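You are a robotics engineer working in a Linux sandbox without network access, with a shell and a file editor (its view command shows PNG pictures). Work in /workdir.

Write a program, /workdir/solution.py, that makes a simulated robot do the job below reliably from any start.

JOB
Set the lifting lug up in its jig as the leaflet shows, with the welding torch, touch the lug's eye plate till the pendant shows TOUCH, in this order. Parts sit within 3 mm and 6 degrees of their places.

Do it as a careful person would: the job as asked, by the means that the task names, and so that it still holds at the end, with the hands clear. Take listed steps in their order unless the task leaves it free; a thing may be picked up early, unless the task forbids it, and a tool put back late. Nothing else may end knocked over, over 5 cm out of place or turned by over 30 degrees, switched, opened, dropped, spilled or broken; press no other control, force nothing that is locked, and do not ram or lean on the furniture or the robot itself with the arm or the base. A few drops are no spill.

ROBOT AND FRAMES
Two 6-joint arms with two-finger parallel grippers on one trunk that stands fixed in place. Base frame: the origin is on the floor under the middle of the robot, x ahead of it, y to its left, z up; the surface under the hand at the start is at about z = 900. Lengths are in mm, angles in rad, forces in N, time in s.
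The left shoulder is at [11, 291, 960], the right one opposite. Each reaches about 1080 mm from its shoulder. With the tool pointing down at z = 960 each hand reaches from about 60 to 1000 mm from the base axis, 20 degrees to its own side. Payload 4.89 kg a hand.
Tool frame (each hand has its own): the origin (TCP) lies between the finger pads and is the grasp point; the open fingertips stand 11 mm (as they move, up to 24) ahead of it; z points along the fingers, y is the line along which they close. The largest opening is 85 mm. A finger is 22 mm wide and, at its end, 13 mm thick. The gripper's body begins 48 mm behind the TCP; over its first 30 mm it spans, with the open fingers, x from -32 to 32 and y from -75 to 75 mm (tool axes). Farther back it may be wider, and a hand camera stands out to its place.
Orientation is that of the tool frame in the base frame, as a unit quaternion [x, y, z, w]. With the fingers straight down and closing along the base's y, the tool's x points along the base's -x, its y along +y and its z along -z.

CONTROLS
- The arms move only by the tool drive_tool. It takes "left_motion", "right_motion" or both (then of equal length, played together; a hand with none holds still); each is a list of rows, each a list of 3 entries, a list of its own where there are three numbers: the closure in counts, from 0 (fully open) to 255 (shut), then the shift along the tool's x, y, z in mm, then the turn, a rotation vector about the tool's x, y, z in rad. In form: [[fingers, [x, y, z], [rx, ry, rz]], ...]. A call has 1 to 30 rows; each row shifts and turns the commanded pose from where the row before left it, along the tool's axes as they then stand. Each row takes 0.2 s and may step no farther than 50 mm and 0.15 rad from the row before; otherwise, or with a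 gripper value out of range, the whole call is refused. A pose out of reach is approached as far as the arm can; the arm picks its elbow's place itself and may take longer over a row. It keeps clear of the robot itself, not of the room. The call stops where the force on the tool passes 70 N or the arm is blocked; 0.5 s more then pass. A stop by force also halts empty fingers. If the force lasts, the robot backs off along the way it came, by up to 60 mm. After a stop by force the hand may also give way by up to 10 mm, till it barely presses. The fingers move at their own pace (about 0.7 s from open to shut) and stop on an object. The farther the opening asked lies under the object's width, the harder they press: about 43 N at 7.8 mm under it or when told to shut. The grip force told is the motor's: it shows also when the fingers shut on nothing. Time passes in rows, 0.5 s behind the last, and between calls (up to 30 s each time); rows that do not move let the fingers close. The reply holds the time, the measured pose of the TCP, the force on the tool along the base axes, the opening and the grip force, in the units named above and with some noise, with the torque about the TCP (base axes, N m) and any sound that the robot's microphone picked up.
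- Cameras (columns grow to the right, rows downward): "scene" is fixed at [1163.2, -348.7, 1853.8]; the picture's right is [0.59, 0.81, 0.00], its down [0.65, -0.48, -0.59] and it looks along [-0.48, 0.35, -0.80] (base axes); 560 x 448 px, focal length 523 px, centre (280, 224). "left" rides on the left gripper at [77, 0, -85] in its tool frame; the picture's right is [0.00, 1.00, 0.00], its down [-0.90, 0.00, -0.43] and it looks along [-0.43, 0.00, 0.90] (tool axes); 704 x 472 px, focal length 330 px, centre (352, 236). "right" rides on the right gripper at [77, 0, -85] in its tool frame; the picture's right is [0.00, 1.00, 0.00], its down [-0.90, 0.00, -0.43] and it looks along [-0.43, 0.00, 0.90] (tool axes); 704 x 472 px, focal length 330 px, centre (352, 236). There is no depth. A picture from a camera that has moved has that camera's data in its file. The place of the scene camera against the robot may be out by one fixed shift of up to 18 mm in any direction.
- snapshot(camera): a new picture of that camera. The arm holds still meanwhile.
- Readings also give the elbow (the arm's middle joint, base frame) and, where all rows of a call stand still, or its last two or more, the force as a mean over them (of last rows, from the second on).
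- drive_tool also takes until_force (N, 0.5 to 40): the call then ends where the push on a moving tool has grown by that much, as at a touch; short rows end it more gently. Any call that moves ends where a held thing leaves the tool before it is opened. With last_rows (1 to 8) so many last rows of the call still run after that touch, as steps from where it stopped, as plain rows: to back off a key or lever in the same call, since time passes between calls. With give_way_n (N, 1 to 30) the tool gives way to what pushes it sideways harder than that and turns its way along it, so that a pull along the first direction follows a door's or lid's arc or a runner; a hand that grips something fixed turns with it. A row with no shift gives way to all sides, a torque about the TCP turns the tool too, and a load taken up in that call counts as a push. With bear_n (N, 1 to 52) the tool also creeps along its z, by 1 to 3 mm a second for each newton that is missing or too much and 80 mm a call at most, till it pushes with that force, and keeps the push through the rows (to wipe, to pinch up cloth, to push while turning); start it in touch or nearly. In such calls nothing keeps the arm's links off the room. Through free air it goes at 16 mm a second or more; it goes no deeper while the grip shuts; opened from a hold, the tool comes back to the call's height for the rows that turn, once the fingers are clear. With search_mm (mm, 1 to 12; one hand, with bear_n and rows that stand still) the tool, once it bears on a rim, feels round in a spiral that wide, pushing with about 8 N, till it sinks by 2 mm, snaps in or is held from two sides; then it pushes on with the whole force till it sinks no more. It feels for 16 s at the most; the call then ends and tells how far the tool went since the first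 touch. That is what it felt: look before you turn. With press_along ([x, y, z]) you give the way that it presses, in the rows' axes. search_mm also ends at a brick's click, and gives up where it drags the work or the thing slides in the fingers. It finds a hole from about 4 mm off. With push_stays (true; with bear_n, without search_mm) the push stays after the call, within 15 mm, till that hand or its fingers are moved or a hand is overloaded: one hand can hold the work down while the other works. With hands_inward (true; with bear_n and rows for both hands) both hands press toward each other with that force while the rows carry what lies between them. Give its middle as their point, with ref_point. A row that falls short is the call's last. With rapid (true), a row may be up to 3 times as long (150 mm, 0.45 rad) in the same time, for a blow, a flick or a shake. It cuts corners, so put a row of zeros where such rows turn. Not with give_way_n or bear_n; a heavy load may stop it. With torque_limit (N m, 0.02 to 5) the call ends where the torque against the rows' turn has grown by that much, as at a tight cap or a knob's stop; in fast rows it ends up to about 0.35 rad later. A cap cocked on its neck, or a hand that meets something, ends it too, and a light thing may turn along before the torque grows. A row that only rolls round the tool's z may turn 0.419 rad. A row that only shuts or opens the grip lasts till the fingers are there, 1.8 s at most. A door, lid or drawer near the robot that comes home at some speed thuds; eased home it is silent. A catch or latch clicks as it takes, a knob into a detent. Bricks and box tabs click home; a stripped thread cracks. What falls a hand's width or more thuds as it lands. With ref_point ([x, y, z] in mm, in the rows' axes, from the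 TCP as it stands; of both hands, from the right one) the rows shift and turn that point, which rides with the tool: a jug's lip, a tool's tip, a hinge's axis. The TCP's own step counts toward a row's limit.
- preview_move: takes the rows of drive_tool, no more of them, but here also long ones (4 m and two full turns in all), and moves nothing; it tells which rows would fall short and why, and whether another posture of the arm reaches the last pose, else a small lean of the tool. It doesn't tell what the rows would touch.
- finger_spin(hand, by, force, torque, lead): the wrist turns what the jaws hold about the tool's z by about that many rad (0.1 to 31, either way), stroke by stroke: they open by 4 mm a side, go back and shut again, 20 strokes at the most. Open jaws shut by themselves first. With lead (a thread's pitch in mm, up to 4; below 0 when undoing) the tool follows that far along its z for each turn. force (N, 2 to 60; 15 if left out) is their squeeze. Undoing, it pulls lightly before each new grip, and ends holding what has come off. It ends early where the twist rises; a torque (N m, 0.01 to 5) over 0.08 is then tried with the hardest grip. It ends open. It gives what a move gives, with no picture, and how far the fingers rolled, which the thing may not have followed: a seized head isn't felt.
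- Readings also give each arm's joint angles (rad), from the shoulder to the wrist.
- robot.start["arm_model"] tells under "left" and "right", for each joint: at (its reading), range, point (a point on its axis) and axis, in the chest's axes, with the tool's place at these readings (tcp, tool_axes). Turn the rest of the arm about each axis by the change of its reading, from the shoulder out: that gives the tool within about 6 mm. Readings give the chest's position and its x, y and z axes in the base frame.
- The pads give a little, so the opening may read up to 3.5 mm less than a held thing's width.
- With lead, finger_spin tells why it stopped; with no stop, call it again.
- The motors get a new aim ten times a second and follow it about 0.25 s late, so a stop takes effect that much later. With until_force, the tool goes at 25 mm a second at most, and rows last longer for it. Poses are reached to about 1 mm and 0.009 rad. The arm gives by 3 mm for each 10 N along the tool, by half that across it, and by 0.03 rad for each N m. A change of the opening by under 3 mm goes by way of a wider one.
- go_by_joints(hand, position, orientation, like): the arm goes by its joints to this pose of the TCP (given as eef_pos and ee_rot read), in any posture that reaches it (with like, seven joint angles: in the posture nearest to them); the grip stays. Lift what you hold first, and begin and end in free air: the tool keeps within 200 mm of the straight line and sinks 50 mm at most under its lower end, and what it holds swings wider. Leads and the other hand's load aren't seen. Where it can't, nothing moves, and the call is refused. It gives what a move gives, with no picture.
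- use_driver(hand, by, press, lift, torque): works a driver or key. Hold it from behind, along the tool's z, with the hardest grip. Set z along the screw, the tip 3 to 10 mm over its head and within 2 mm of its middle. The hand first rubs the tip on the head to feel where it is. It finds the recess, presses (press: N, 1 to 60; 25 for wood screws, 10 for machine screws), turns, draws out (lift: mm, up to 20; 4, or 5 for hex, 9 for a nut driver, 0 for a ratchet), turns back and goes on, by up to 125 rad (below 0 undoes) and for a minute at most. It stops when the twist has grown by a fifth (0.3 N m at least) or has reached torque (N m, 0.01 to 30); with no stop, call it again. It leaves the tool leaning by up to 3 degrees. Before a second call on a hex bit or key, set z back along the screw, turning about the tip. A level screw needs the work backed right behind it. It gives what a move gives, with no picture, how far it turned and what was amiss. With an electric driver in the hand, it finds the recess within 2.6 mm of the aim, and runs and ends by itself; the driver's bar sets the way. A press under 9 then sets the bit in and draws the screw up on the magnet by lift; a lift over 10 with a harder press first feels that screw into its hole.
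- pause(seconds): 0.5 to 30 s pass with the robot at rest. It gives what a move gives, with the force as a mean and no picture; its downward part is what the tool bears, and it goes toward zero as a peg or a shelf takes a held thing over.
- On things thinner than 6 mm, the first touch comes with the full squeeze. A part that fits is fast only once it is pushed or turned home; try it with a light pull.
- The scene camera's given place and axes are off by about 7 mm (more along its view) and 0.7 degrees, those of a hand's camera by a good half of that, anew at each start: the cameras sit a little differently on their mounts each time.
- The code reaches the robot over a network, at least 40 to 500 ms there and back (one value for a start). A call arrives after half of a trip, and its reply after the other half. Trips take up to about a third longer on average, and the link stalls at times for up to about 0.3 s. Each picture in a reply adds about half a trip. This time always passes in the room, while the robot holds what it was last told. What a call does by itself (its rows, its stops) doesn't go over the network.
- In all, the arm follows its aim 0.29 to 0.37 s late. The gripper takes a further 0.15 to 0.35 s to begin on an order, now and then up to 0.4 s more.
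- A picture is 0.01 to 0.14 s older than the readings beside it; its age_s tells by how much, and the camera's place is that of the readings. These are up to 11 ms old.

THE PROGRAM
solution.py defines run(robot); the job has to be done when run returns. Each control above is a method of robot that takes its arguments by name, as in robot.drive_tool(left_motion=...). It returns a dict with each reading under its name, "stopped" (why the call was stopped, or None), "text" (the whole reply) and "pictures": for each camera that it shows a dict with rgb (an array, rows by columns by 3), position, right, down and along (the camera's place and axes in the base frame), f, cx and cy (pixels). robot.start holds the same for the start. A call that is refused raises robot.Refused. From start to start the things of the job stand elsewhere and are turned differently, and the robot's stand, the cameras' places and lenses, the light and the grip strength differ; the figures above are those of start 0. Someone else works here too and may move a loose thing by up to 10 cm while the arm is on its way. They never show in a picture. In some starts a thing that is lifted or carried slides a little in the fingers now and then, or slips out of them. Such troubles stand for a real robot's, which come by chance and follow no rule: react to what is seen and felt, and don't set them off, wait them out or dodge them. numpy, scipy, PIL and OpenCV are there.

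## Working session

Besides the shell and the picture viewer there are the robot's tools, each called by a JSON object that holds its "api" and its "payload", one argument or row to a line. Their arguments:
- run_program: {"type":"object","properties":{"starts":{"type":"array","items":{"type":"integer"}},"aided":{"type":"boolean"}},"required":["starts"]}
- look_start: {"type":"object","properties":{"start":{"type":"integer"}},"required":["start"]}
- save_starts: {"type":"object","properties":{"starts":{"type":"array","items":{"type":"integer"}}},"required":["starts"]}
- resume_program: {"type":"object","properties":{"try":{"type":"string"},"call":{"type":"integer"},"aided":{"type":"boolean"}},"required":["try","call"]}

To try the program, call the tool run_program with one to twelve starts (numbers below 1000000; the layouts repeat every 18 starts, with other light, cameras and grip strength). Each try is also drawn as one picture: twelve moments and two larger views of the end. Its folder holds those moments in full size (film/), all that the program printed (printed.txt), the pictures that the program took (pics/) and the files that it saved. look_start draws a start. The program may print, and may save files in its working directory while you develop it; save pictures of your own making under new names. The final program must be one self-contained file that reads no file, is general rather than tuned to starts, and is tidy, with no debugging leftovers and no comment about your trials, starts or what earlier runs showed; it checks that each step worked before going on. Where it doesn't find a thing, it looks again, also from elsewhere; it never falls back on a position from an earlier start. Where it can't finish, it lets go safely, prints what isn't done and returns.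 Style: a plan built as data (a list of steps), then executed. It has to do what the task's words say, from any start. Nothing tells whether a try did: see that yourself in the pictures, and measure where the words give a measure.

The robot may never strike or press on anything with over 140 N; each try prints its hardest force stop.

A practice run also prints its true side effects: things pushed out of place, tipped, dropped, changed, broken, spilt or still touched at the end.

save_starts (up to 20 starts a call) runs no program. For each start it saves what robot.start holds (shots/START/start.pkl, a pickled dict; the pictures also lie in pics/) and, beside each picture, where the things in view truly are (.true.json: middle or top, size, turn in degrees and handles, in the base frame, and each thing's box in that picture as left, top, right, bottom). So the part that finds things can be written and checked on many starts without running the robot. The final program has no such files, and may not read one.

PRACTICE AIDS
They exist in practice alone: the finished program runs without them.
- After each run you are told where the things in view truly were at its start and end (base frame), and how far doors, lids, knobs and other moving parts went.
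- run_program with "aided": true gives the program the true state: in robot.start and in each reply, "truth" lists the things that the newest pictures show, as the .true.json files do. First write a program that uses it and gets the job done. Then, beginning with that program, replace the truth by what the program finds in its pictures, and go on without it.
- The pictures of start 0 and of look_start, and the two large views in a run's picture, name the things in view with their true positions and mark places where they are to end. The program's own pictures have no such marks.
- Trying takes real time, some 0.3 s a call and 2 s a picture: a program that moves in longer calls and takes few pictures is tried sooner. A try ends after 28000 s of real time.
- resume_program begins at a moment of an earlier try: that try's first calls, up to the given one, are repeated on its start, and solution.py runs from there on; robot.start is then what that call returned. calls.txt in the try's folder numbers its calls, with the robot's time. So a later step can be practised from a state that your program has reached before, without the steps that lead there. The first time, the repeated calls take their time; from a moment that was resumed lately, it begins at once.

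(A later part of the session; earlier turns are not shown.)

View /tmp/o.png

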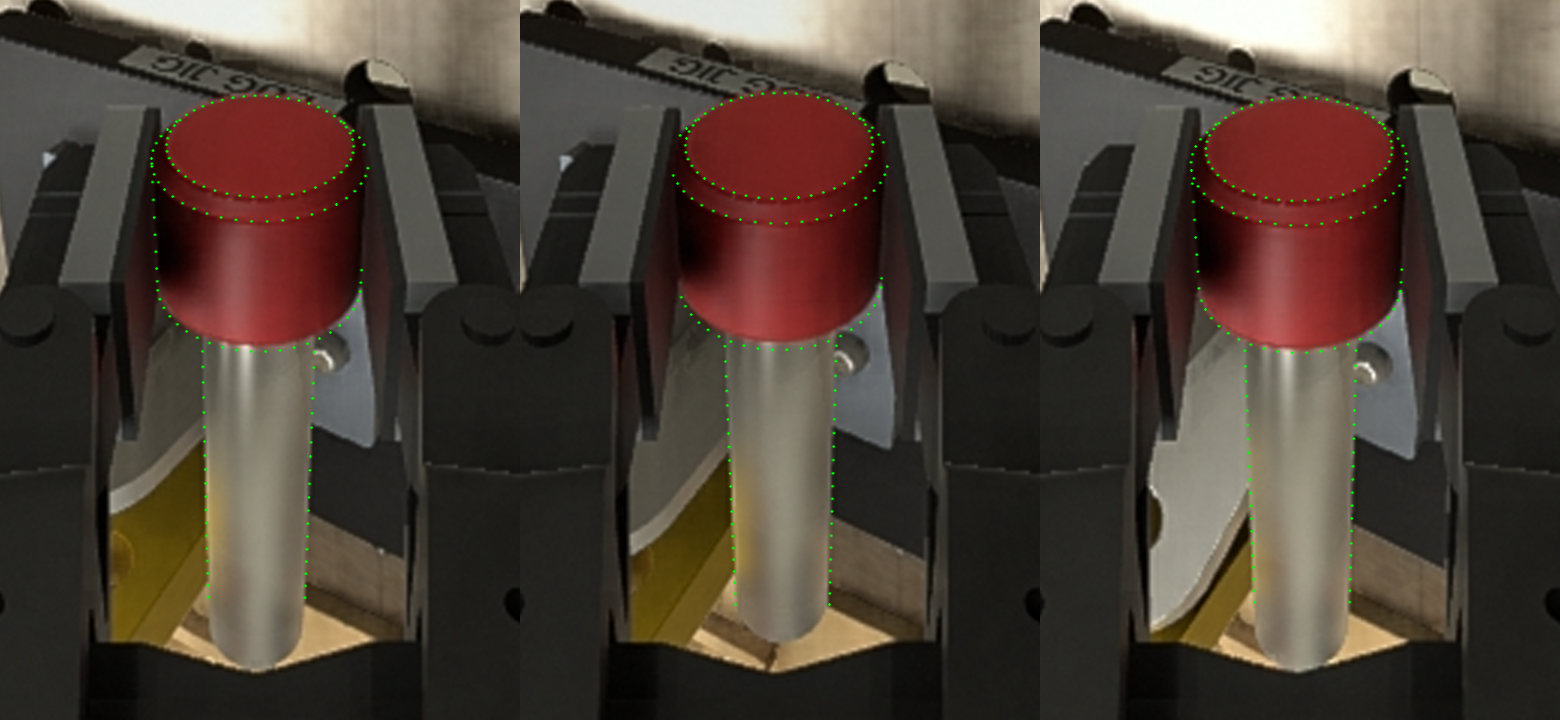

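```bash
cd /workdir; wc -l dev/p*.py; cat dev/p5_steps.py
```

```text
   247 dev/p1_geo.py
   406 dev/p2_vision.py
   256 dev/p3_motion.py
   326 dev/p4_cell.py
   445 dev/p5_steps.py
   257 dev/p6_torch.py
    36 dev/p7_plan.py
    14 dev/plan_t.py
    36 dev/plan_t2.py
    28 dev/plan_t3.py
  2051 total


# ---------------------------------------------------------------- steps: setting up the lug

HOVER = 85
FINGERTIPS = box((-11, 11), (-1, 1), (1,))
PARKED, CLEAR = pointing((330, 560, 1350), 0), pointing((400, -250, 1250), 0)
# Gaps between the pin's head and the eye plate: with its tip clear of the plate, and held by the post.
PIN_CLEAR, PIN_HELD = 83, 21


def survey(cell):
    """Calibrates the right camera and finds what stands on the bench."""
    for hand in (cell.left, cell.right):
        hand.go(shifted(hand.pose, UP * max(0, 1330 - hand.pose[2, 3])))
    cell.left.look()
    cell.left.go(PARKED)
    views = []
    for outlook in OUTLOOKS:
        views.append(cell.overview(*outlook))
        if len(views) < 3:
            continue
        cell.grid = calibrate(cell.right.sightings)
        for view, (name, kind) in itertools.product(views if len(views) == 3 else views[-1:], KINDS.items()):
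            if name not in cell.poses:
                found = find(kind, [view, *(v for v in views if v is not view)], cell.level)
                cell.poses.update({name: T for T, score in found[:1] if score > kind.good})
        missing = [name for name in KINDS if name not in cell.poses and name != "steel angle"]
        if not missing:
            break
    if set(missing) - {"pad"}:
        raise Failed("not found: " + ", ".join(missing))
    cell.lost_at = cell.poses["board"][:3, 3]
    for name, nth in (("eye plate", 0), ("inner gusset", 0), ("outer gusset", 1), ("pin", 0)):
        cell.poses[name] = cell.poses["board"] @ PARTS[name].rests[nth]
    cell.remember("bench", views[:3])
    cell.check_lug()


def room_to_take(cell, name, g, lies):
    """The room for a grasp on a part that lies so; less where such a grasp has failed before."""
    T, room = lies @ g.pose, 3
    if slant(T) > STEEPEST or put(T, FINGERTIPS * [1, g.width / 2, finger_reach(g.width)])[:, 2].min() < cell.level - 1:
        return -99
    way = [(T, g.width), *((back(T, d), g.opening) for d in (0, 30, 60)), (shifted(T, 30 * UP), g.width)]
    for P, width in way:
        if room > -1:
            room = min(room, cell.room(P, width, name))
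    return min(room, 2) - 0.7 * sum(np.hypot(*apart(T, P)) < 12 for P in cell.missed)


def choose_grasp(cell, name):
    """The grasp that leaves the most room both where the part lies and where it goes, or None."""
    part, best = PARTS[name], (-4, None)
    for g in sorted(part.grasps, key=lambda g: g.cost):
        if 2 - g.cost <= best[0]:
            break
        room = room_to_take(cell, name, g, cell.poses[name])
        if room > -1 and room - g.cost > best[0]:
            merit = min(room, choose_seat(cell, name, g.pose, g.width)[0]) - g.cost
            best = max(best, (merit, g), key=lambda b: b[0])
    return best[1]


def choose_seat(cell, name, tool, width):
    """The way round in which a part goes in best with the tool so placed on it, and the room for that."""
    seats = [cell.lug @ seat for seat in PARTS[name].seats]
    return max(((min(cell.room(shifted(S @ tool, UP * d), width + 8, name) for d in (0, 25)), S) for S in seats),
               key=lambda s: s[0])


def choose_slot(cell, name, tool, width):
    """The free slot of the board that takes the part deepest with the tool so placed on it, and how far
    the part then stands proud; or None."""
    for proud, rest in itertools.product(np.arange(0, PARTS[name].slot - 3, 2), cell.free_rests(name)):
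        T = shifted(rest @ tool, UP * proud)
        way = (T, shifted(T, 25 * UP), shifted(T, 50 * UP), back(T, 40))
        if all(cell.room(P, width + 8, name) > 0 for P in way):
            return rest, proud
    return None


def choose_pinch(cell, name, lies, for_slot):
    """The best way to pinch a part that lies so, if asked such that it can go into a slot; or None."""
    best = (-9, None)
    for g in pinches(name):
        merit = -g.cost - slant(lies @ g.pose) / 60
        if merit + 1.5 <= best[0] or for_slot and slant(g.pose) > STEEPEST:
            continue
        room = min(1.5, room_to_take(cell, name, g, lies))
        if room > -0.5 and merit + room > best[0]:
            slot = choose_slot(cell, name, g.pose, g.width) if for_slot else (None, 0)
            if slot:
                best = max(best, (merit + room - slot[1] / 8, g), key=lambda b: b[0])
    return best[1]


def choose_spot(cell, name, tool, width):
    """The part's pose just over a free spot of the bench, from which it comes to lie flat and handy."""
    part, board = PARTS[name], cell.poses["board"][:3, 3]
    spots = board + prism(list(itertools.product(range(60, 241, 20), range(-100, 201, 20))), 2, 0)
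    free = np.min([shape.distance(put(inv(T), spots + 5 * UP)) for shape, T in cell.things(name)[:-1]], axis=0)
    spot, options = spots[free.argmax()], []
    for flat in (shifted(attitude, spot) for attitude in part.flat):
        T = righted(flat @ tool, 40) @ inv(tool)
        T = shifted(T, UP * (cell.level + 1 - put(T, part.shape.skin)[:, 2].min()))
        for rise in (0, 3, 6, 12):
            if apart(T, flat)[1] < 65 and cell.room(shifted(T @ tool, rise * UP), width + 20, name) > 0:
                options.append((apart(T, flat)[1] + 3 * rise + apart(T @ tool, cell.right.pose)[1] / 50, T, flat))
                break
    for _, T, flat in sorted(options, key=lambda o: o[0]):
        if not part.slot or choose_pinch(cell, name, flat, True):
            return T
    raise Failed(f"there is no place to lay the {name} down")


def ways_out(cell, name):
    """The headings and lengths of the free slides that bring a lying part more into the open, the best first."""
    shape, lies, things = SHAPES[name], cell.poses[name], cell.things(name)
    middle, sunk, ways = put(lies, shape.middle), min(0, clearance([(shape, lies)], things)), []
    distances = lambda by: [s.distance(put(inv(T), [middle + by]))[0] for s, T in things[:-1]]
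    for yaw in heading(things[np.argmin(distances(0))][1][:3, 0]) + np.arange(0, 360, 45):
        ahead = pose(yaw=yaw)[:3, 0]
        free = lambda d: clearance([(shape, shifted(lies, d * ahead + UP))], things) > sunk - 1.5
        for length in itertools.takewhile(free, range(5, 46, 5)):
            gain = sum(min(distances(length * ahead + up * UP)) - min(distances(up * UP)) for up in (15, 45))
            if length % 15 == 0 and gain > 6 and (middle + length * ahead)[0] > 330:
                ways.append((gain, yaw, length))
    return [way[1:] for way in sorted(ways, reverse=True)[:6]]


def choose_sweep(cell, name):
    """The tool poses between which the shut fingers push a lying part into the open; or None."""
    part, lies = [(SHAPES[name], cell.poses[name])], cell.poses[name]
    for yaw, length in ways_out(cell, name):
        frame, best = pose(*put(lies, SHAPES[name].middle), yaw), (0, None)
        x, _, z = put(inv(frame) @ lies, SHAPES[name].skin).T
        for lean, turn, height, aside in itertools.product(
                (0, 30, -30), range(0, 360, 90), np.linspace(z.min() + 1.5, z.max() - 1.5, 6), np.arange(-18, 19, 1.5)):
            at = lambda d: back(frame @ pose(x.min() - 14 + d, aside, height, 0, -lean) @ pointing((0, 0, 0), turn),
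                                finger_reach(0))
            merit = 3 - abs(lean) / 40 - abs(aside) / 30 - sum(np.hypot(*apart(at(0), P)) < 8 for P in cell.missed)
            if merit <= best[0] or cell.room(at(0), 0) < 0.5:
                continue
            overlap = -min(clearance([(gripper(0), at(d))], part) for d in (10, 16, 22))
            way = [*map(at, range(0, length + 11, 5)), *(back(at(d), up) for d in (0, length + 10) for up in (25, 50))]
            for T in way:
                if (merit := min(merit, overlap - 1 - abs(lean) / 40 - abs(aside) / 30)) > best[0]:
                    merit = min(merit, 2 * cell.room(T, 0, name))
            best = max(best, (merit, (at(0), at(length + 10))), key=lambda b: b[0])
        if best[1]:
            return best[1]
    return None


def sweep(cell, name, start, end):
    """Pushes a lying part with the shut fingers."""
    hand = cell.right
    cell.missed.append(start)
    hand.closure = SHUT
    hand.travel(back(start, 70))
    hand.settle(back(start, 50), 1)
    if not hand.move(back(start, 3), step=4, until_force=4):
        hand.settle(start)
        hand.move(end, step=2, until_force=6)
        cell.poses[name] = shifted(cell.poses[name], 0.8 * (hand.pose - start)[:3, 3])
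        hand.move(between(hand.pose, start, 0.06))
    withdraw(hand)


def pick(cell, name, g):
    """Shuts on a thing that has been located, unless it was moved meanwhile."""
    hand, T = cell.right, cell.poses[name] @ g.pose
    centred = pointing(g.pose[:3, 3] * [1, 0, 1], heading(-g.pose[:3, 0])) if g.opening == PAD_OPENING else g.pose
    cell.missed.append(T)
    hand.closure = hand.counts(g.opening)
    hand.travel(back(T, 60))
    if not cell.still_there(name, [hand.look()]):
        raise Failed(f"the {name} is no longer where it was")
    hand.settle(back(T, 32), 1.2)
    if hand.move(back(T, 3), step=5, until_force=5):
        hand.go(back(hand.pose, 60))
        raise Failed(f"something is in the way at the {name}")
    hand.settle(T)
    error = untwist(inv(hand.pose) @ T) * IN_FINGERS
    hand.grip(Load(SHAPES[name], twist(error) @ inv(centred), g.width, name))
    cell.missed.clear()
    del cell.poses[name]


def lift(hand):
    hand.go(shifted(hand.pose, 20 * UP), step=5)
    hand.go(shifted(hand.pose, 40 * UP), step=20)


def measure_hold(hand, view):
    """Finds how the held part sits in the fingers: it may have slid down, or swung if it is held by its edges."""
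    shape, held = hand.load.shape, hand.held
    slack = {PAD: (3, 2, 3, 5, 6, 1), PIN: (3, 0.5, 3, 0, 5, 0.5)}.get(shape, (0.7, 0.5, 3, 0.5, 2, 0.5))
    guesses = [shifted(held, -slide * UP) for slide in range(3, 22, 3)]
    if pinched := shape in (EYE, GUSSET) and hand.width > 15:
        slack = (1, 0.7, 1, 1.5, 1, 1)
        guesses += hunt(shape, held, [view], hand.pose @ pose(z=20), (1.5, 0.5, 1.5, 1, 12, 1))
    T, score = fit(shape, held, [view], slack, reaches=FAR if shape in (PAD, PIN) else NEAR)
    moved, likelier = best_fit(shape, guesses, [view], slack, reaches=NEAR)
    risen = max(0, (put(moved, shape.middle) - put(held, shape.middle))[2])
    if likelier > max(score + 0.03 + 0.02 * risen, 0.6):
        hand.note_hold(moved)
    elif score > 0.6 and (pinched or shape in (PAD, PIN) or (held - T)[2, 3] > 3):
        hand.note_hold(T)


def bring(cell, place):
    """Carries the held part to the tool pose that place() gives, and checks the hold and the jig from there."""
    hand = cell.right
    for _ in range(3):
        hand.travel(place())
        view = hand.look()
        measure_hold(hand, view)
        if cell.still_there("jig", [view], [(hand.load.shape, hand.held)]):
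            return
        cell.check_lug()
    raise Failed("the jig does not stay where it is")


def feel_in(hand, seat, depth, proud=0):
    """Lowers the held part from just over its seat, feeling round for the opening; tells whether it went in."""
    height, down = lambda: (hand.held - seat)[2, 3], -UP @ hand.pose[:3, :3]
    hand.drive([np.r_[down, 0, 0, 0]] * int(height() - proud + 3), until_force=4)
    for radius in (3, 6, 0):
        if height() < proud + 1.5:
            return True
        engaged = height() > depth - 2 and hand.hemmed_in(seat[:3, 1])
        if engaged or height() < depth - 2:
            hand.press(-UP, 8)
        if engaged or height() < min(5 + proud, depth - 4):
            return True
        if radius:
            hand.rest(bear_n=8, search_mm=radius, press_along=down.tolist())
    return False


def insert(cell, seat, part):
    """Lowers the held part into its seat, with the hand close beside what stands there; tells whether it went home."""
    hand, depth = cell.right, part.depth
    above = lambda height, aside=0: hand.holding(seat @ pose(aside, 0, height))
    hand.settle(above(HOVER, part.berth), 2.0)
    if not hand.move(above(depth + 17, part.berth), step=5, until_force=4):
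        for aside in (0, -1.2, 1.2, -0.6) if part.berth else (0,):
            hand.settle(above(depth + 16, aside), 0.8)
            if not hand.move(above(depth + 3, aside), step=3, until_force=4):
                hand.settle(above(depth + 3), 0.7)
                break
    return abs(inv(seat) @ hand.held)[0, 3] < 2.5 and feel_in(hand, seat, depth)


def let_go(cell, name, opening):
    cell.poses[name] = cell.right.held
    cell.right.open(opening)


def withdraw(hand):
    hand.go(back(hand.pose, 40), step=8)
    hand.go(shifted(hand.pose, UP * 40))
    hand.closure = 0


def stand_in_slot(cell, name):
    """Lowers the held part into a slot of the board; tells whether it went in."""
    hand, depth = cell.right, PARTS[name].slot
    choose = lambda: choose_slot(cell, name, inv(hand.load.pose), hand.width)
    if slot := choose():
        hand.travel(hand.holding(slot[0] @ pose(z=50)))
        measure_hold(hand, hand.look())
    if not (slot and (slot := choose())):
        return False
    rest, proud = slot
    above = lambda height: hand.holding(rest @ pose(z=height))
    hand.travel(above(50))
    if not hand.move(above(depth + 6), step=4, until_force=3):
        hand.settle(above(depth + 4), 0.6)
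    if feel_in(hand, rest, depth, proud):
        return True
    hand.go(above(50), step=10)
    return False


def set_down(cell, name):
    """Stands the held part in a slot of the board, or else lays it on a free spot of the bench."""
    hand = cell.right
    if not (slotted := stand_in_slot(cell, name)):
        T = hand.holding(choose_spot(cell, name, inv(hand.load.pose), hand.width))
        hand.travel(shifted(T, 50 * UP))
        hand.move(T, step=3, until_force=3)
    let_go(cell, name, hand.width + (8 if slotted else 20))
    withdraw(hand)


def loosen(cell, name):
    """Makes a start on a part that lies awkwardly: pinches it, pushes it into the open, or takes out the part
    that was set in last. Tells whether one of these can be done."""
    lies = cell.poses[name]
    if not (g := PARTS[name].slot and choose_pinch(cell, name, lies, True) or choose_pinch(cell, name, lies, False)):
        if stroke := choose_sweep(cell, name):
            sweep(cell, name, *stroke)
            return True
        if len(cell.seated) < 2 or apart(lies, cell.lug)[0] > 90 or not (g := choose_grasp(cell, cell.seated[-1])):
            return False
        name = cell.seated.pop()
    pick(cell, name, g)
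    lift(cell.right)
    return True


def ready(cell, name, choose):
    """Finds a part and gives the grasp that choose() picks for it; None if it sits in its place or is not yet due.
    A part that lies awkwardly, or did not go in as it was held, is set down anew first."""
    hand, earlier = cell.right, set(itertools.takewhile(name.__ne__, PARTS))
    if cell.left.load:
        put_torch_back(cell)
    for _ in range(6):
        if hand.load:
            set_down(cell, hand.load.name)
        cell.locate_part(name)
        if np.less(cell.off_seat(name), SEATED).all():
            cell.seated.append(name)
            return None
        cell.reached &= {"survey"}
        if chosen := choose():
            return chosen if earlier <= set(cell.seated) else None
        if not loosen(cell, name):
            cell.lost_at = cell.poses.pop(name)[:3, 3]
            break
    raise Failed(f"the {name} lies so that it cannot be taken")


def set_part(cell, name):
    """Takes a part and stands it in its seat."""
    hand, part = cell.right, PARTS[name]
    if not (g := ready(cell, name, lambda: choose_grasp(cell, name))):
        return
    pick(cell, name, g)
    lift(hand)
    seat = lambda: choose_seat(cell, name, inv(hand.load.pose), hand.width)[1]
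    for _ in range(2):
        bring(cell, lambda: hand.holding(seat() @ pose(part.berth, 0, HOVER)))
        if insert(cell, seat(), part):
            let_go(cell, name, hand.width + 10)
            withdraw(hand)
            cell.check_lug(name)
            return
        hand.go(shifted(hand.pose, UP * 60), step=10)
    raise Failed(f"the {name} did not go in")


def pin_at(cell, gap, roll=0):
    """The pin's pose with its head this far from the eye plate."""
    return cell.lug @ PARTS["pin"].seats[0] @ pose(-gap, roll=roll)


def pin_gap(cell, T):
    return -(inv(pin_at(cell, 0)) @ T)[0, 3]


def pin_stroke(cell, tool, start):
    """The smallest gap to which the pin can be pushed from this one, with the tool so placed on it."""
    gaps = np.linspace(start, 0, int(start / 2) + 2)
    return min(itertools.takewhile(lambda gap: cell.room(pin_at(cell, gap) @ tool, 36, "pin") > 0.5, gaps),
               default=np.inf)


def choose_pin_grasp(cell, start):
    """The simplest grasp and roll that bring the pin home, or else so far that the post holds it; or None."""
    begun, options = start < PIN_CLEAR, []
    for g, roll in sorted(itertools.product(PIN_GRASPS, PIN_ROLLS), key=lambda o: o[0].cost + abs(o[1]) / 40):
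        tool = pose(roll=roll) @ g.pose
        lies = pin_at(cell, start, roll) if begun else cell.poses["pin"]
        if cell.right.reaches(shifted(pin_at(cell, start) @ tool, HOVER * UP)) and room_to_take(cell, "pin", g, lies) > 0:
            end = pin_stroke(cell, tool, start)
            if end == 0 and cell.right.route(back(lies @ g.pose, 60)):
                return g, roll, lies
            if 0 < end < min(PIN_HELD, start - 1):
                options.append((g, roll, lies))
    return options[0] if options else None


def pin_approach(cell):
    """The tool pose from which the held pin comes most freely before the eye plate."""
    hand = cell.right
    start = hand.holding(pin_at(cell, PIN_CLEAR))
    spots = [hand.holding(pin_at(cell, PIN_CLEAR) @ pose(*by)) for by in ((0, 0, 45), (0, 60, 25), (0, -60, 25))]
    furniture = [(SHAPES[name], cell.poses[name]) for name in FURNITURE if name in cell.poses]
    room = lambda T: min(hand.gap(P, furniture, enough=20) for P in (T, between(T, start, 0.5), shifted(T, 50 * UP)))
    return max((T for T in spots if hand.reaches(T) and hand.gap_to_other(T) > 25), key=room, default=spots[0])


def push_pin(cell, end):
    """Pushes the held pin along the bore up to this gap, giving way to what it meets."""
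    hand, along = cell.right, pin_at(cell, 0)[:3, 0]
    ahead = lambda: pin_gap(cell, hand.held) - end
    for _ in range(5):
        if ahead() > 5 and hand.move(shifted(hand.pose, along * ahead()), step=3, until_force=4) and ahead() > 5:
            hand.press(along, 5, 6)
    for _ in range(3):
        if 0.3 < ahead() < 5:
            hand.move(shifted(hand.pose, along * ahead()), step=1, until_force=4)


def press_pin_home(cell):
    """Slides the open fingers off the pin's head and presses it against the eye plate with their tips."""
    hand, home = cell.right, pin_at(cell, 0)
    at = lambda gap, T=hand.pose: shifted(T, -gap * home[:3, 0])
    touch = next(gap for gap in np.arange(10, 60, 0.5) if clearance([(gripper(8), at(gap))], [(PIN, home)]) > 0)
    if cell.room(at(touch + 8), 38, "pin") > 0:
        hand.go(at(touch + 8), step=8)
        hand.open(8)
        hand.move(at(touch - 1.5), step=0.7, until_force=4)
        hand.go(at(touch + 5), step=0.5)


def set_pin(cell):
    """Pushes the pin home, with a new grip on the way where the hand has too little room beside the jig."""
    hand, begun = cell.right, lambda: np.less(cell.off_seat("pin"), (35, 5)).all()
    start = lambda: pin_gap(cell, cell.poses["pin"]) if begun() else PIN_CLEAR
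    if not (chosen := ready(cell, "pin", lambda: choose_pin_grasp(cell, start()))):
        return
    loose = not begun()
    g, roll, cell.poses["pin"] = chosen
    pick(cell, "pin", g)
    hand.note_hold(hand.held @ pose(roll=-roll))
    if loose:
        lift(hand)
        bring(cell, lambda: pin_approach(cell))
        hand.go(hand.holding(pin_at(cell, PIN_CLEAR)), step=8)
        hand.settle(hand.holding(pin_at(cell, PIN_CLEAR - 1)), 0.5)
    push_pin(cell, min(pin_stroke(cell, inv(hand.load.pose), pin_gap(cell, hand.held) - 2), PIN_HELD))
    if pin_gap(cell, hand.held) > PIN_HELD + 2:
        hand.go(shifted(hand.pose, pin_at(cell, PIN_CLEAR)[:3, 3] - hand.held[:3, 3]), step=4)
        hand.go(pin_approach(cell), step=10)
        raise Failed("the pin did not go in")
    let_go(cell, "pin", 38)
    if pin_gap(cell, cell.poses["pin"]) < 5:
        press_pin_home(cell)
    withdraw(hand)
    cell.check_lug("pin")
```

```bash
cd /workdir; cat dev/p4_cell.py
```

```text
# ---------------------------------------------------------------- the parts and how they are held

# A grasp: the tool's pose in the part's frame, the part's width there, the opening, and a cost.
Grasp = namedtuple("Grasp", "pose width opening cost")
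Load = namedtuple("Load", "shape pose width name")
# A part: the grasps for setting it in; its poses on the lug (whose frame is the pad's, with y toward the post),
# how far it may be off there, how deep it goes in and how wide of its seat it comes down; its places on the
# board and the depth of their slots; the attitudes in which it may lie about, those in which it lies flat,
# the lines on which it can be pinched then (a point, the way of closing and the width), and the rolls that
# leave it looking the same.
Part = namedtuple("Part", "shape grasps seats slack depth berth rests slot fallen flat lines rolls", defaults=[(0,)])


def grasp(tips, yaw, width, opening, cost, lean=0.0, roll=0.0):
    """The grasp that has the closed fingertips at this point."""
    return Grasp(back(pointing(tips, yaw, lean, roll), finger_reach(width)), width, opening, cost)


@lru_cache(None)
def pinches(name):
    """The grasps from all round a part's lines, the firmest first."""
    part, found = PARTS[name], []
    for (point, way, width), angle, flip, aside, past in itertools.product(
            part.lines, range(0, 360, 10), (0, 180), (-10, 0, 10), (1.4, 4.5, 9)):
        tips = pose(*point) @ way @ pose(pitch=angle) @ pose(aside, 0, past, flip)
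        x, y, z = put(inv(tips), part.shape.skin).T
        on_pads, in_palm = (abs(x) < 11) & (z < 0), (abs(x) < 22) & (z < -38)
        if not in_palm.any() and abs(y[on_pads]).max(initial=0) < width / 2 + 1:
            cost = (9 - past) / 8 + abs(aside) / 20 + norm(point - part.shape.middle) / 30
            found += [Grasp(back(tips, finger_reach(width)), width, min(width + more, 85), cost + dearer)
                      for more, dearer in ((12, 0), (5, 0.8))]
    return sorted(found, key=lambda g: g.cost)


PAD_OPENING = 66
PAD_GRASPS = [grasp((end * x, aside, 4 - depth), 90 - 90 * end * side, 56, PAD_OPENING,
                    (37 - x) / 60 + (6.5 - depth) / 3 + abs(roll) / 8 + abs(aside) / 8 + (side < 0) * 0.8, roll=roll)
              for end, x, side, depth, roll, aside in itertools.product(
                  (1, -1), (37, 28, 15), (1, -1), (6.5, 5, 3.5), (0, 6, -6), (0, 2.5, -2.5))]
PIN_GRASPS = [Grasp(back(pointing((x, 0, 0), yaw, lean), finger_reach(28) - 8), 28, 40,
                    (x + 13) / 30 + abs(lean) / 40 + yaw / 300)
              for x, yaw, lean in itertools.product((-13, -5), (0, 180), range(-40, 41, 10))]
PIN_ROLLS = (0, 20, -20, 30, -30, 40, -40)
UPRIGHT = (3, 0.5, 0.5, 2, 1, 1)
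ON_A_FACE = (0, 90), (0, -90)
ALONG_X, ALONG_Y, ALONG_Z, ACROSS_SLOPE = pose(yaw=90), pose(), pose(roll=90), pose(pitch=-36) @ pose(yaw=90)
OUTER_GUSSET = Part(
    GUSSET, [grasp((9.5, 0, z), yaw, 5, 20, yaw / 360 + (z - 7) / 4) for z in (7, 17) for yaw in (0, 180)],
    seats=[pose(0, -15, 4, -90)], slack=UPRIGHT, depth=7.6, berth=4,
    rests=[pose(x, 48, 18, yaw) for yaw in (90, -90) for x in (-38, -98)], slot=11.6,
    fallen=lying(GUSSET, 15, *ON_A_FACE, *((pitch, 0) for pitch in (0, 54, -54, 90, -90, 126, 180))),
    flat=lying(GUSSET, 30, *ON_A_FACE),
    lines=[((0, 0, 10), ALONG_Y, 5), ((-6, 0, 21), ALONG_Y, 5), ((0, 0, 9.5), ALONG_X, 23), ((0, 0, 4), ALONG_X, 23),
           ((-3.7, 0, 11.2), ALONG_Z, 37.6), ((0, 0, 6), ACROSS_SLOPE, 25.7)])
PARTS = {
    "pad": Part(
        PAD, PAD_GRASPS,
        seats=[pose(), pose(yaw=180)], slack=(0.5, 0.5, 1, 0.5, 0.5, 0.5), depth=15, berth=0,
        rests=[], slot=0,
        fallen=lying(PAD, 7, (0, 0), (0, 30), (20, 0), (0, 90)), flat=lying(PAD, 30, (0, 0), (0, 180)),
        lines=[((x, 0, 0), ALONG_Y, 56) for x in (0, 25, -25, 42, -42)] + [((0, y, 0), ALONG_Z, 8) for y in (15, -15)],
        rolls=(0, 180)),
    "eye plate": Part(
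        EYE, [grasp((0, 0, 44), yaw, 6, 25, 0) for yaw in (0, 180)],
        seats=[pose(z=4), pose(z=4, yaw=180)], slack=UPRIGHT, depth=7.6, berth=0,
        rests=[pose(55, 48, 17.7, yaw) for yaw in (0, 180)], slot=16,
        fallen=lying(EYE, 8, (0, 90), (0, 70), (0, 110), (0, 0), (95, 0), (29, 0)), flat=lying(EYE, 30, *ON_A_FACE),
        lines=[((x, 0, z), ALONG_Y, 6) for x, z in ((0, 30), (12, 38), (-12, 38), (0, 10))]
        + [((0, 0, z), ALONG_X, width) for z, width in ((35, 47), (50, 44.3), (12, 50.6))]
        + [((0, 0, 31.2), ALONG_Z, 77.6)]),
    "inner gusset": OUTER_GUSSET._replace(seats=[pose(0, 15, 4, 90)]),
    "outer gusset": OUTER_GUSSET,
    "pin": Part(
        PIN, PIN_GRASPS,
        seats=[pose(0, -3, 52, 90)], slack=(5, 1, 1, 0, 0.3, 1), depth=78, berth=0,
        rests=[pose(64.5, -52, 30, 90)], slot=0,
        fallen=lying(PIN, 6, (4.4, 0)) + lying(PIN, 360, (-90, 0)), flat=lying(PIN, 30, (4.4, 0)),
        lines=[((x, 0, 0), ALONG_Y, width) for x, width in ((-11, 28), (20, 16), (50, 16))],
        rolls=range(0, 360, 3)),
}
SHAPES = {name: thing.shape for name, thing in (KINDS | PARTS).items()}
FURNITURE = ("leaflet", "pendant", "steel angle")
LUG_ON_JIG = pose(0, -10, 20)
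SEATED = (2.5, 5)
IN_FINGERS = np.array([1, 0, 1, 0, 1, 0])
# Overviews of the bench: the point looked at, the tool's yaw and the camera's tilt.
OUTLOOKS = [((500, -120), 0, 0), ((800, -50), 20, 28), ((500, 230), 90, 30), ((600, -330), -40, 10),
            ((620, 60), 45, 24), ((420, -150), -90, 15), ((860, 120), 40, 40)]


# ---------------------------------------------------------------- the work cell

class Cell:
    """The robot, and what it knows of the things on the bench."""

    def __init__(self, robot):
        self.robot, self.readings = robot, dict(robot.start)
        self.right, self.left = Hand(self, "right"), Hand(self, "left")
        self.grid = None
        self.poses, self.seated, self.reached = {}, [], set()
        self.doubted, self.missed, self.album = {}, [], {}
        self.lost_at = self.torch_home = self.handover = None

    def call(self, control, **arguments):
        reply = getattr(self.robot, control)(**arguments)
        self.readings.update(reply)
        return reply

    @property
    def level(self):
        return BENCH if self.grid is None else self.grid[2, 3]

    @property
    def lug(self):
        return self.poses["pad"] if self.seated else self.poses["jig"] @ LUG_ON_JIG

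    @property
    def achieved(self):
        in_hand = {"torch"} if self.left.load and not self.right.load or "touch" in self.reached else set()
        return {*self.seated, *self.reached} - {"torch"} | in_hand

    def on_board(self, name):
        return name in self.poses and all(abs((inv(self.poses["board"]) @ self.poses[name])[:2, 3]) < (130, 85))

    def off_seat(self, name):
        """How far a part is from its seat, as a distance and an angle."""
        seats = [self.lug @ seat for seat in PARTS[name].seats]
        poses = [self.poses[name] @ pose(roll=roll) for roll in PARTS[name].rolls] if name in self.poses else []
        return min((apart(T, S) for T in poses for S in seats), key=sum, default=(np.inf, np.inf))

    def free_rests(self, name):
        others = [self.poses[n] for n in PARTS if n != name and n in self.poses]
        rests = [self.poses["board"] @ rest for rest in PARTS[name].rests]
        return [rest for rest in rests if all(apart(rest, T)[0] > 25 for T in others)]

    def things(self, *but):
        return [(SHAPES[n], T) for n, T in self.poses.items() if n not in but] + [(TABLE, pose(z=self.level))]

    def room(self, T, width, *but):
        """The right arm's room at this pose; it keeps a wider berth round the furniture."""
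        furniture = [(SHAPES[n], self.poses[n]) for n in FURNITURE if n in self.poses]
        if not self.right.reaches(T) or self.right.gap_to_other(T) < 25:
            return -99
        return min(self.right.gap(T, self.things(*but, *FURNITURE), width, enough=3),
                   self.right.gap(T, furniture, width, enough=9) - 6)

    def update(self, name, T):
        """Notes where a thing is; what stands on it goes along."""
        if name in self.poses:
            riders = {"jig": self.seated, "board": [n for n in PARTS if self.on_board(n)]}
            for rider in set(riders.get(name, [])) & set(self.poses):
                self.poses[rider] = T @ inv(self.poses[name]) @ self.poses[rider]
        self.poses[name] = T

    def remember(self, subject, views):
        """Keeps pictures from a time when the places of all parts are known."""
        if set(PARTS) <= set(self.poses):
            self.album[subject] = views, dict(self.poses)

    def overview(self, point, yaw, tilt):
        self.right.travel(watching((*point, self.level), 490, yaw, tilt))
        return self.right.look()

    def inspect(self, shape, T, but=(), distance=215, count=2):
        """Close pictures of a thing from different sides."""
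        hand, points = self.right, put(T, shape.skin[::len(shape.skin) // 60 + 1])
        options, views, sides = [], [], []
        for yaw, tilt, farther in itertools.product(range(-180, 180, 30), (18, 35, 50), (0, 70)):
            W = watching(put(T, shape.middle), distance + farther, yaw, tilt)
            if hand.reaches(W) and hand.leeway(W) > 20:
                eye = (W @ LENS)[:3, 3]
                hidden = np.any([s.hides(put(inv(P), points), put(inv(P), eye)) for s, P in self.things(*but)], 0)
                turn = abs(hand.posture(W)[2] - hand.posture(hand.pose)[2])
                options.append((hidden.mean() + tilt / 150 + farther / 300 + turn / 900, unit(eye - points.mean(0)), W))
        for _ in range(3 if options else 0):
            for _, side, W in sorted(options, key=lambda o: o[0]):
                if len(views) < count and all(side @ other < np.cos(np.radians(27)) for other in sides) and hand.route(W):
                    hand.travel(W)
                    views.append(hand.look())
                    sides.append(side)
            if views:
                return views
            hand.sidestep()
        raise Failed("there is no place to look from")

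    def guesses(self, name):
        """Where a thing may be: where it was, then wherever the overviews show something like it."""
        kind, outlooks = KINDS[name], OUTLOOKS
        if name in self.poses:
            yield self.poses[name]
            outlooks = sorted(OUTLOOKS, key=lambda o: norm(self.poses[name][:2, 3] - o[0]))
        for outlook in outlooks:
            for T, score in find(kind, [self.overview(*outlook)], self.level)[:1]:
                if score > kind.good - 0.12:
                    yield T

    def locate(self, name):
        """Measures a thing from close by; gives the pictures."""
        kind = KINDS[name]
        for guess in self.guesses(name):
            self.update(name, guess)
            own = [name, *self.seated] if name == "jig" else [name]
            views = self.inspect(NOZZLE if name == "torch" else kind.shape, guess, own, 290 if name == "board" else 215)
            if len(self.right.sightings) < 12:
                self.grid = calibrate(self.right.sightings)
            T, score = fit(kind.shape, guess, views, kind.slack, self.things(name), FAR)
            if score <= kind.good and kind.slack != FLAT:
                propped = hunt(kind.shape, guess, views, guess @ pose(*kind.point), (10, 10, 3, 8, 5, 5))
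                T, score = best_fit(kind.shape, propped, views, ASKEW, self.things(name))
            if score > kind.good:
                self.update(name, T)
                if name in ("jig", "board"):
                    self.remember(name, views)
                return views
        raise Failed(f"the {name} was not found")

    def still_there(self, name, views, others=()):
        """Whether these pictures show a thing where it was; once found again at that place, it is trusted."""
        here = self.poses[name]
        T, score = fit(SHAPES[name], here, views, (2, 2, 0.3, 0.3, 0.3, 2), [*self.things(name), *others])
        if score > 0.45 and np.hypot(*apart(T, here)) < 3:
            return True
        before = self.doubted.pop(name, None)
        if before is not None and np.hypot(*apart(before, here)) < 3:
            return True
        self.doubted[name] = here
        return False

    def judge(self, name, views, margin):
        """A part's pose in or over its seat and its score; standing proud has to score better by the margin."""
        part, others = PARTS[name], self.things(name)
        seat, way_out = self.lug @ part.seats[0], np.array([-1, 0, 0]) if name == "pin" else UP
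        T, score = fit(part.shape, seat, views, part.slack, others, NEAR)
        guesses = [seat @ pose(*way_out * d) for d in np.arange(3.8, min(part.depth, 30) + 1, 3.8)]
        proud, likelier = best_fit(part.shape, guesses, views, part.slack, others, NEAR)
        return (proud, likelier) if likelier > score + margin else (T, score)

    def check_lug(self, *new):
        """Measures the jig, and notes which parts sit in it as they should."""
        views = self.locate("jig")
        expected, self.seated = [name for name in PARTS if name in (*self.seated, *new)], []
        for name in expected:
            margin, enough = (0.08, 0.5) if name in new else (0.15, 0.38)
            T, score = self.judge(name, views, margin)
            if score < enough + 0.05 or apart(T, self.lug @ PARTS[name].seats[0])[0] > 2.5:
                closer = self.inspect(SHAPES[name], self.lug @ PARTS[name].seats[0], [name], 185)
                T, score = self.judge(name, closer, margin)
            self.poses[name] = T
            if score < enough:
                self.lost_at = self.poses.pop(name)[:3, 3]
            elif np.less(self.off_seat(name), SEATED).all():
                self.seated.append(name)

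    def examine(self, name, guess, anyhow=False):
        """Looks closely for a part at or near this pose; tells whether it was found."""
        part, things = PARTS[name], self.things(name)
        views = self.inspect(part.shape, guess, [name], count=3)
        middle = np.r_[put(guess, part.shape.middle)[:2], self.level]
        found = [refine(part.shape, guess, views, things)]
        best = lambda: max(found, key=lambda f: f[1])
        searches = [(part.fallen, 0, 0.7), (tumbled(part.shape), 0, 0.7), (tumbled(part.shape), 16, 0.6)]
        for attitudes, raised, good in searches if anyhow else searches[:1]:
            if best()[1] < good:
                near = rummage(part.shape, attitudes, views, things, middle + raised * UP, 30, 2.5, 10)
                found += near + [refine(part.shape, T, views, things) for T, _ in near[:2]]
                found.append(refine(part.shape, best()[0], views, things))
        T, score = best()
        if score < 0.57 or len(views) < 2:
            return False
        T = max((T @ pose(roll=roll) for roll in part.rolls), key=lambda P: P[2, 2])
        self.poses[name] = rested(part.shape, T, things, part.flat)
        return True

    def changed_places(self):
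        """Takes the kept pictures anew; gives the places where something has turned up since."""
        hand, marked = self.right, []
        for views, poses in self.album.values():
            moved = [(SHAPES[n], T) for a, b in ((poses, self.poses), (self.poses, poses)) for n, T in a.items()
                     if n not in b or np.hypot(*apart(T, b[n])) > 3]
            for old in views:
                with suppress(Failed):
                    hand.travel(old.hiders[0][1])
                    hand.settle(old.hiders[0][1], 1)
                    view = hand.look()
                    marked.append((view, view.news(old, moved)))
        return novelties(marked, np.r_[self.lost_at[:2], self.level])

    def seek(self, name):
        """Looks for a part that may lie anyhow: where things have changed, round where it was lost, and farther out."""
        part, examined, self.right.closure = PARTS[name], [], 0
        self.locate("jig")
        for place in self.changed_places()[:3]:
            with suppress(Failed):
                if self.examine(name, pose(*place) @ pose(*-part.shape.middle), True):
                    return
        for offset in [(0, 0), *circle(220, n=6)]:
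            middle = np.r_[self.lost_at[:2] + offset, self.level]
            middle[0] = max(middle[0], 360)
            with suppress(Failed):
                views = self.inspect(PATCH, pose(*middle), distance=280, count=3)
                for T, score in rummage(part.shape, part.fallen, views, self.things(name), middle, 150, 3.5, 20)[:5]:
                    if score > 0.38 and all(apart(T, other)[0] > 30 for other in examined):
                        examined.append(T)
                        if self.examine(name, T):
                            return
        raise Failed(f"the {name} was not found")

    def locate_part(self, name):
        """Finds a part: half way in its seat, in its place on the board, where it was left, or anywhere about."""
        part = PARTS[name]
        if name in self.poses and np.less(self.off_seat(name), (35, 5)).all():
            return
        if part.rests and (name not in self.poses or self.on_board(name)):
            views = self.locate("board")
            guesses = [rest @ pose(along) for rest in self.free_rests(name) for along in (0, -5, 5)]
            T, score = best_fit(part.shape, guesses, views, part.slack, self.things(*PARTS), NEAR)
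            if score > 0.58:
                self.poses[name] = T
                return
        if name in self.poses:
            if self.examine(name, self.poses[name]):
                return
            self.lost_at = self.poses.pop(name)[:3, 3]
        self.seek(name)
```

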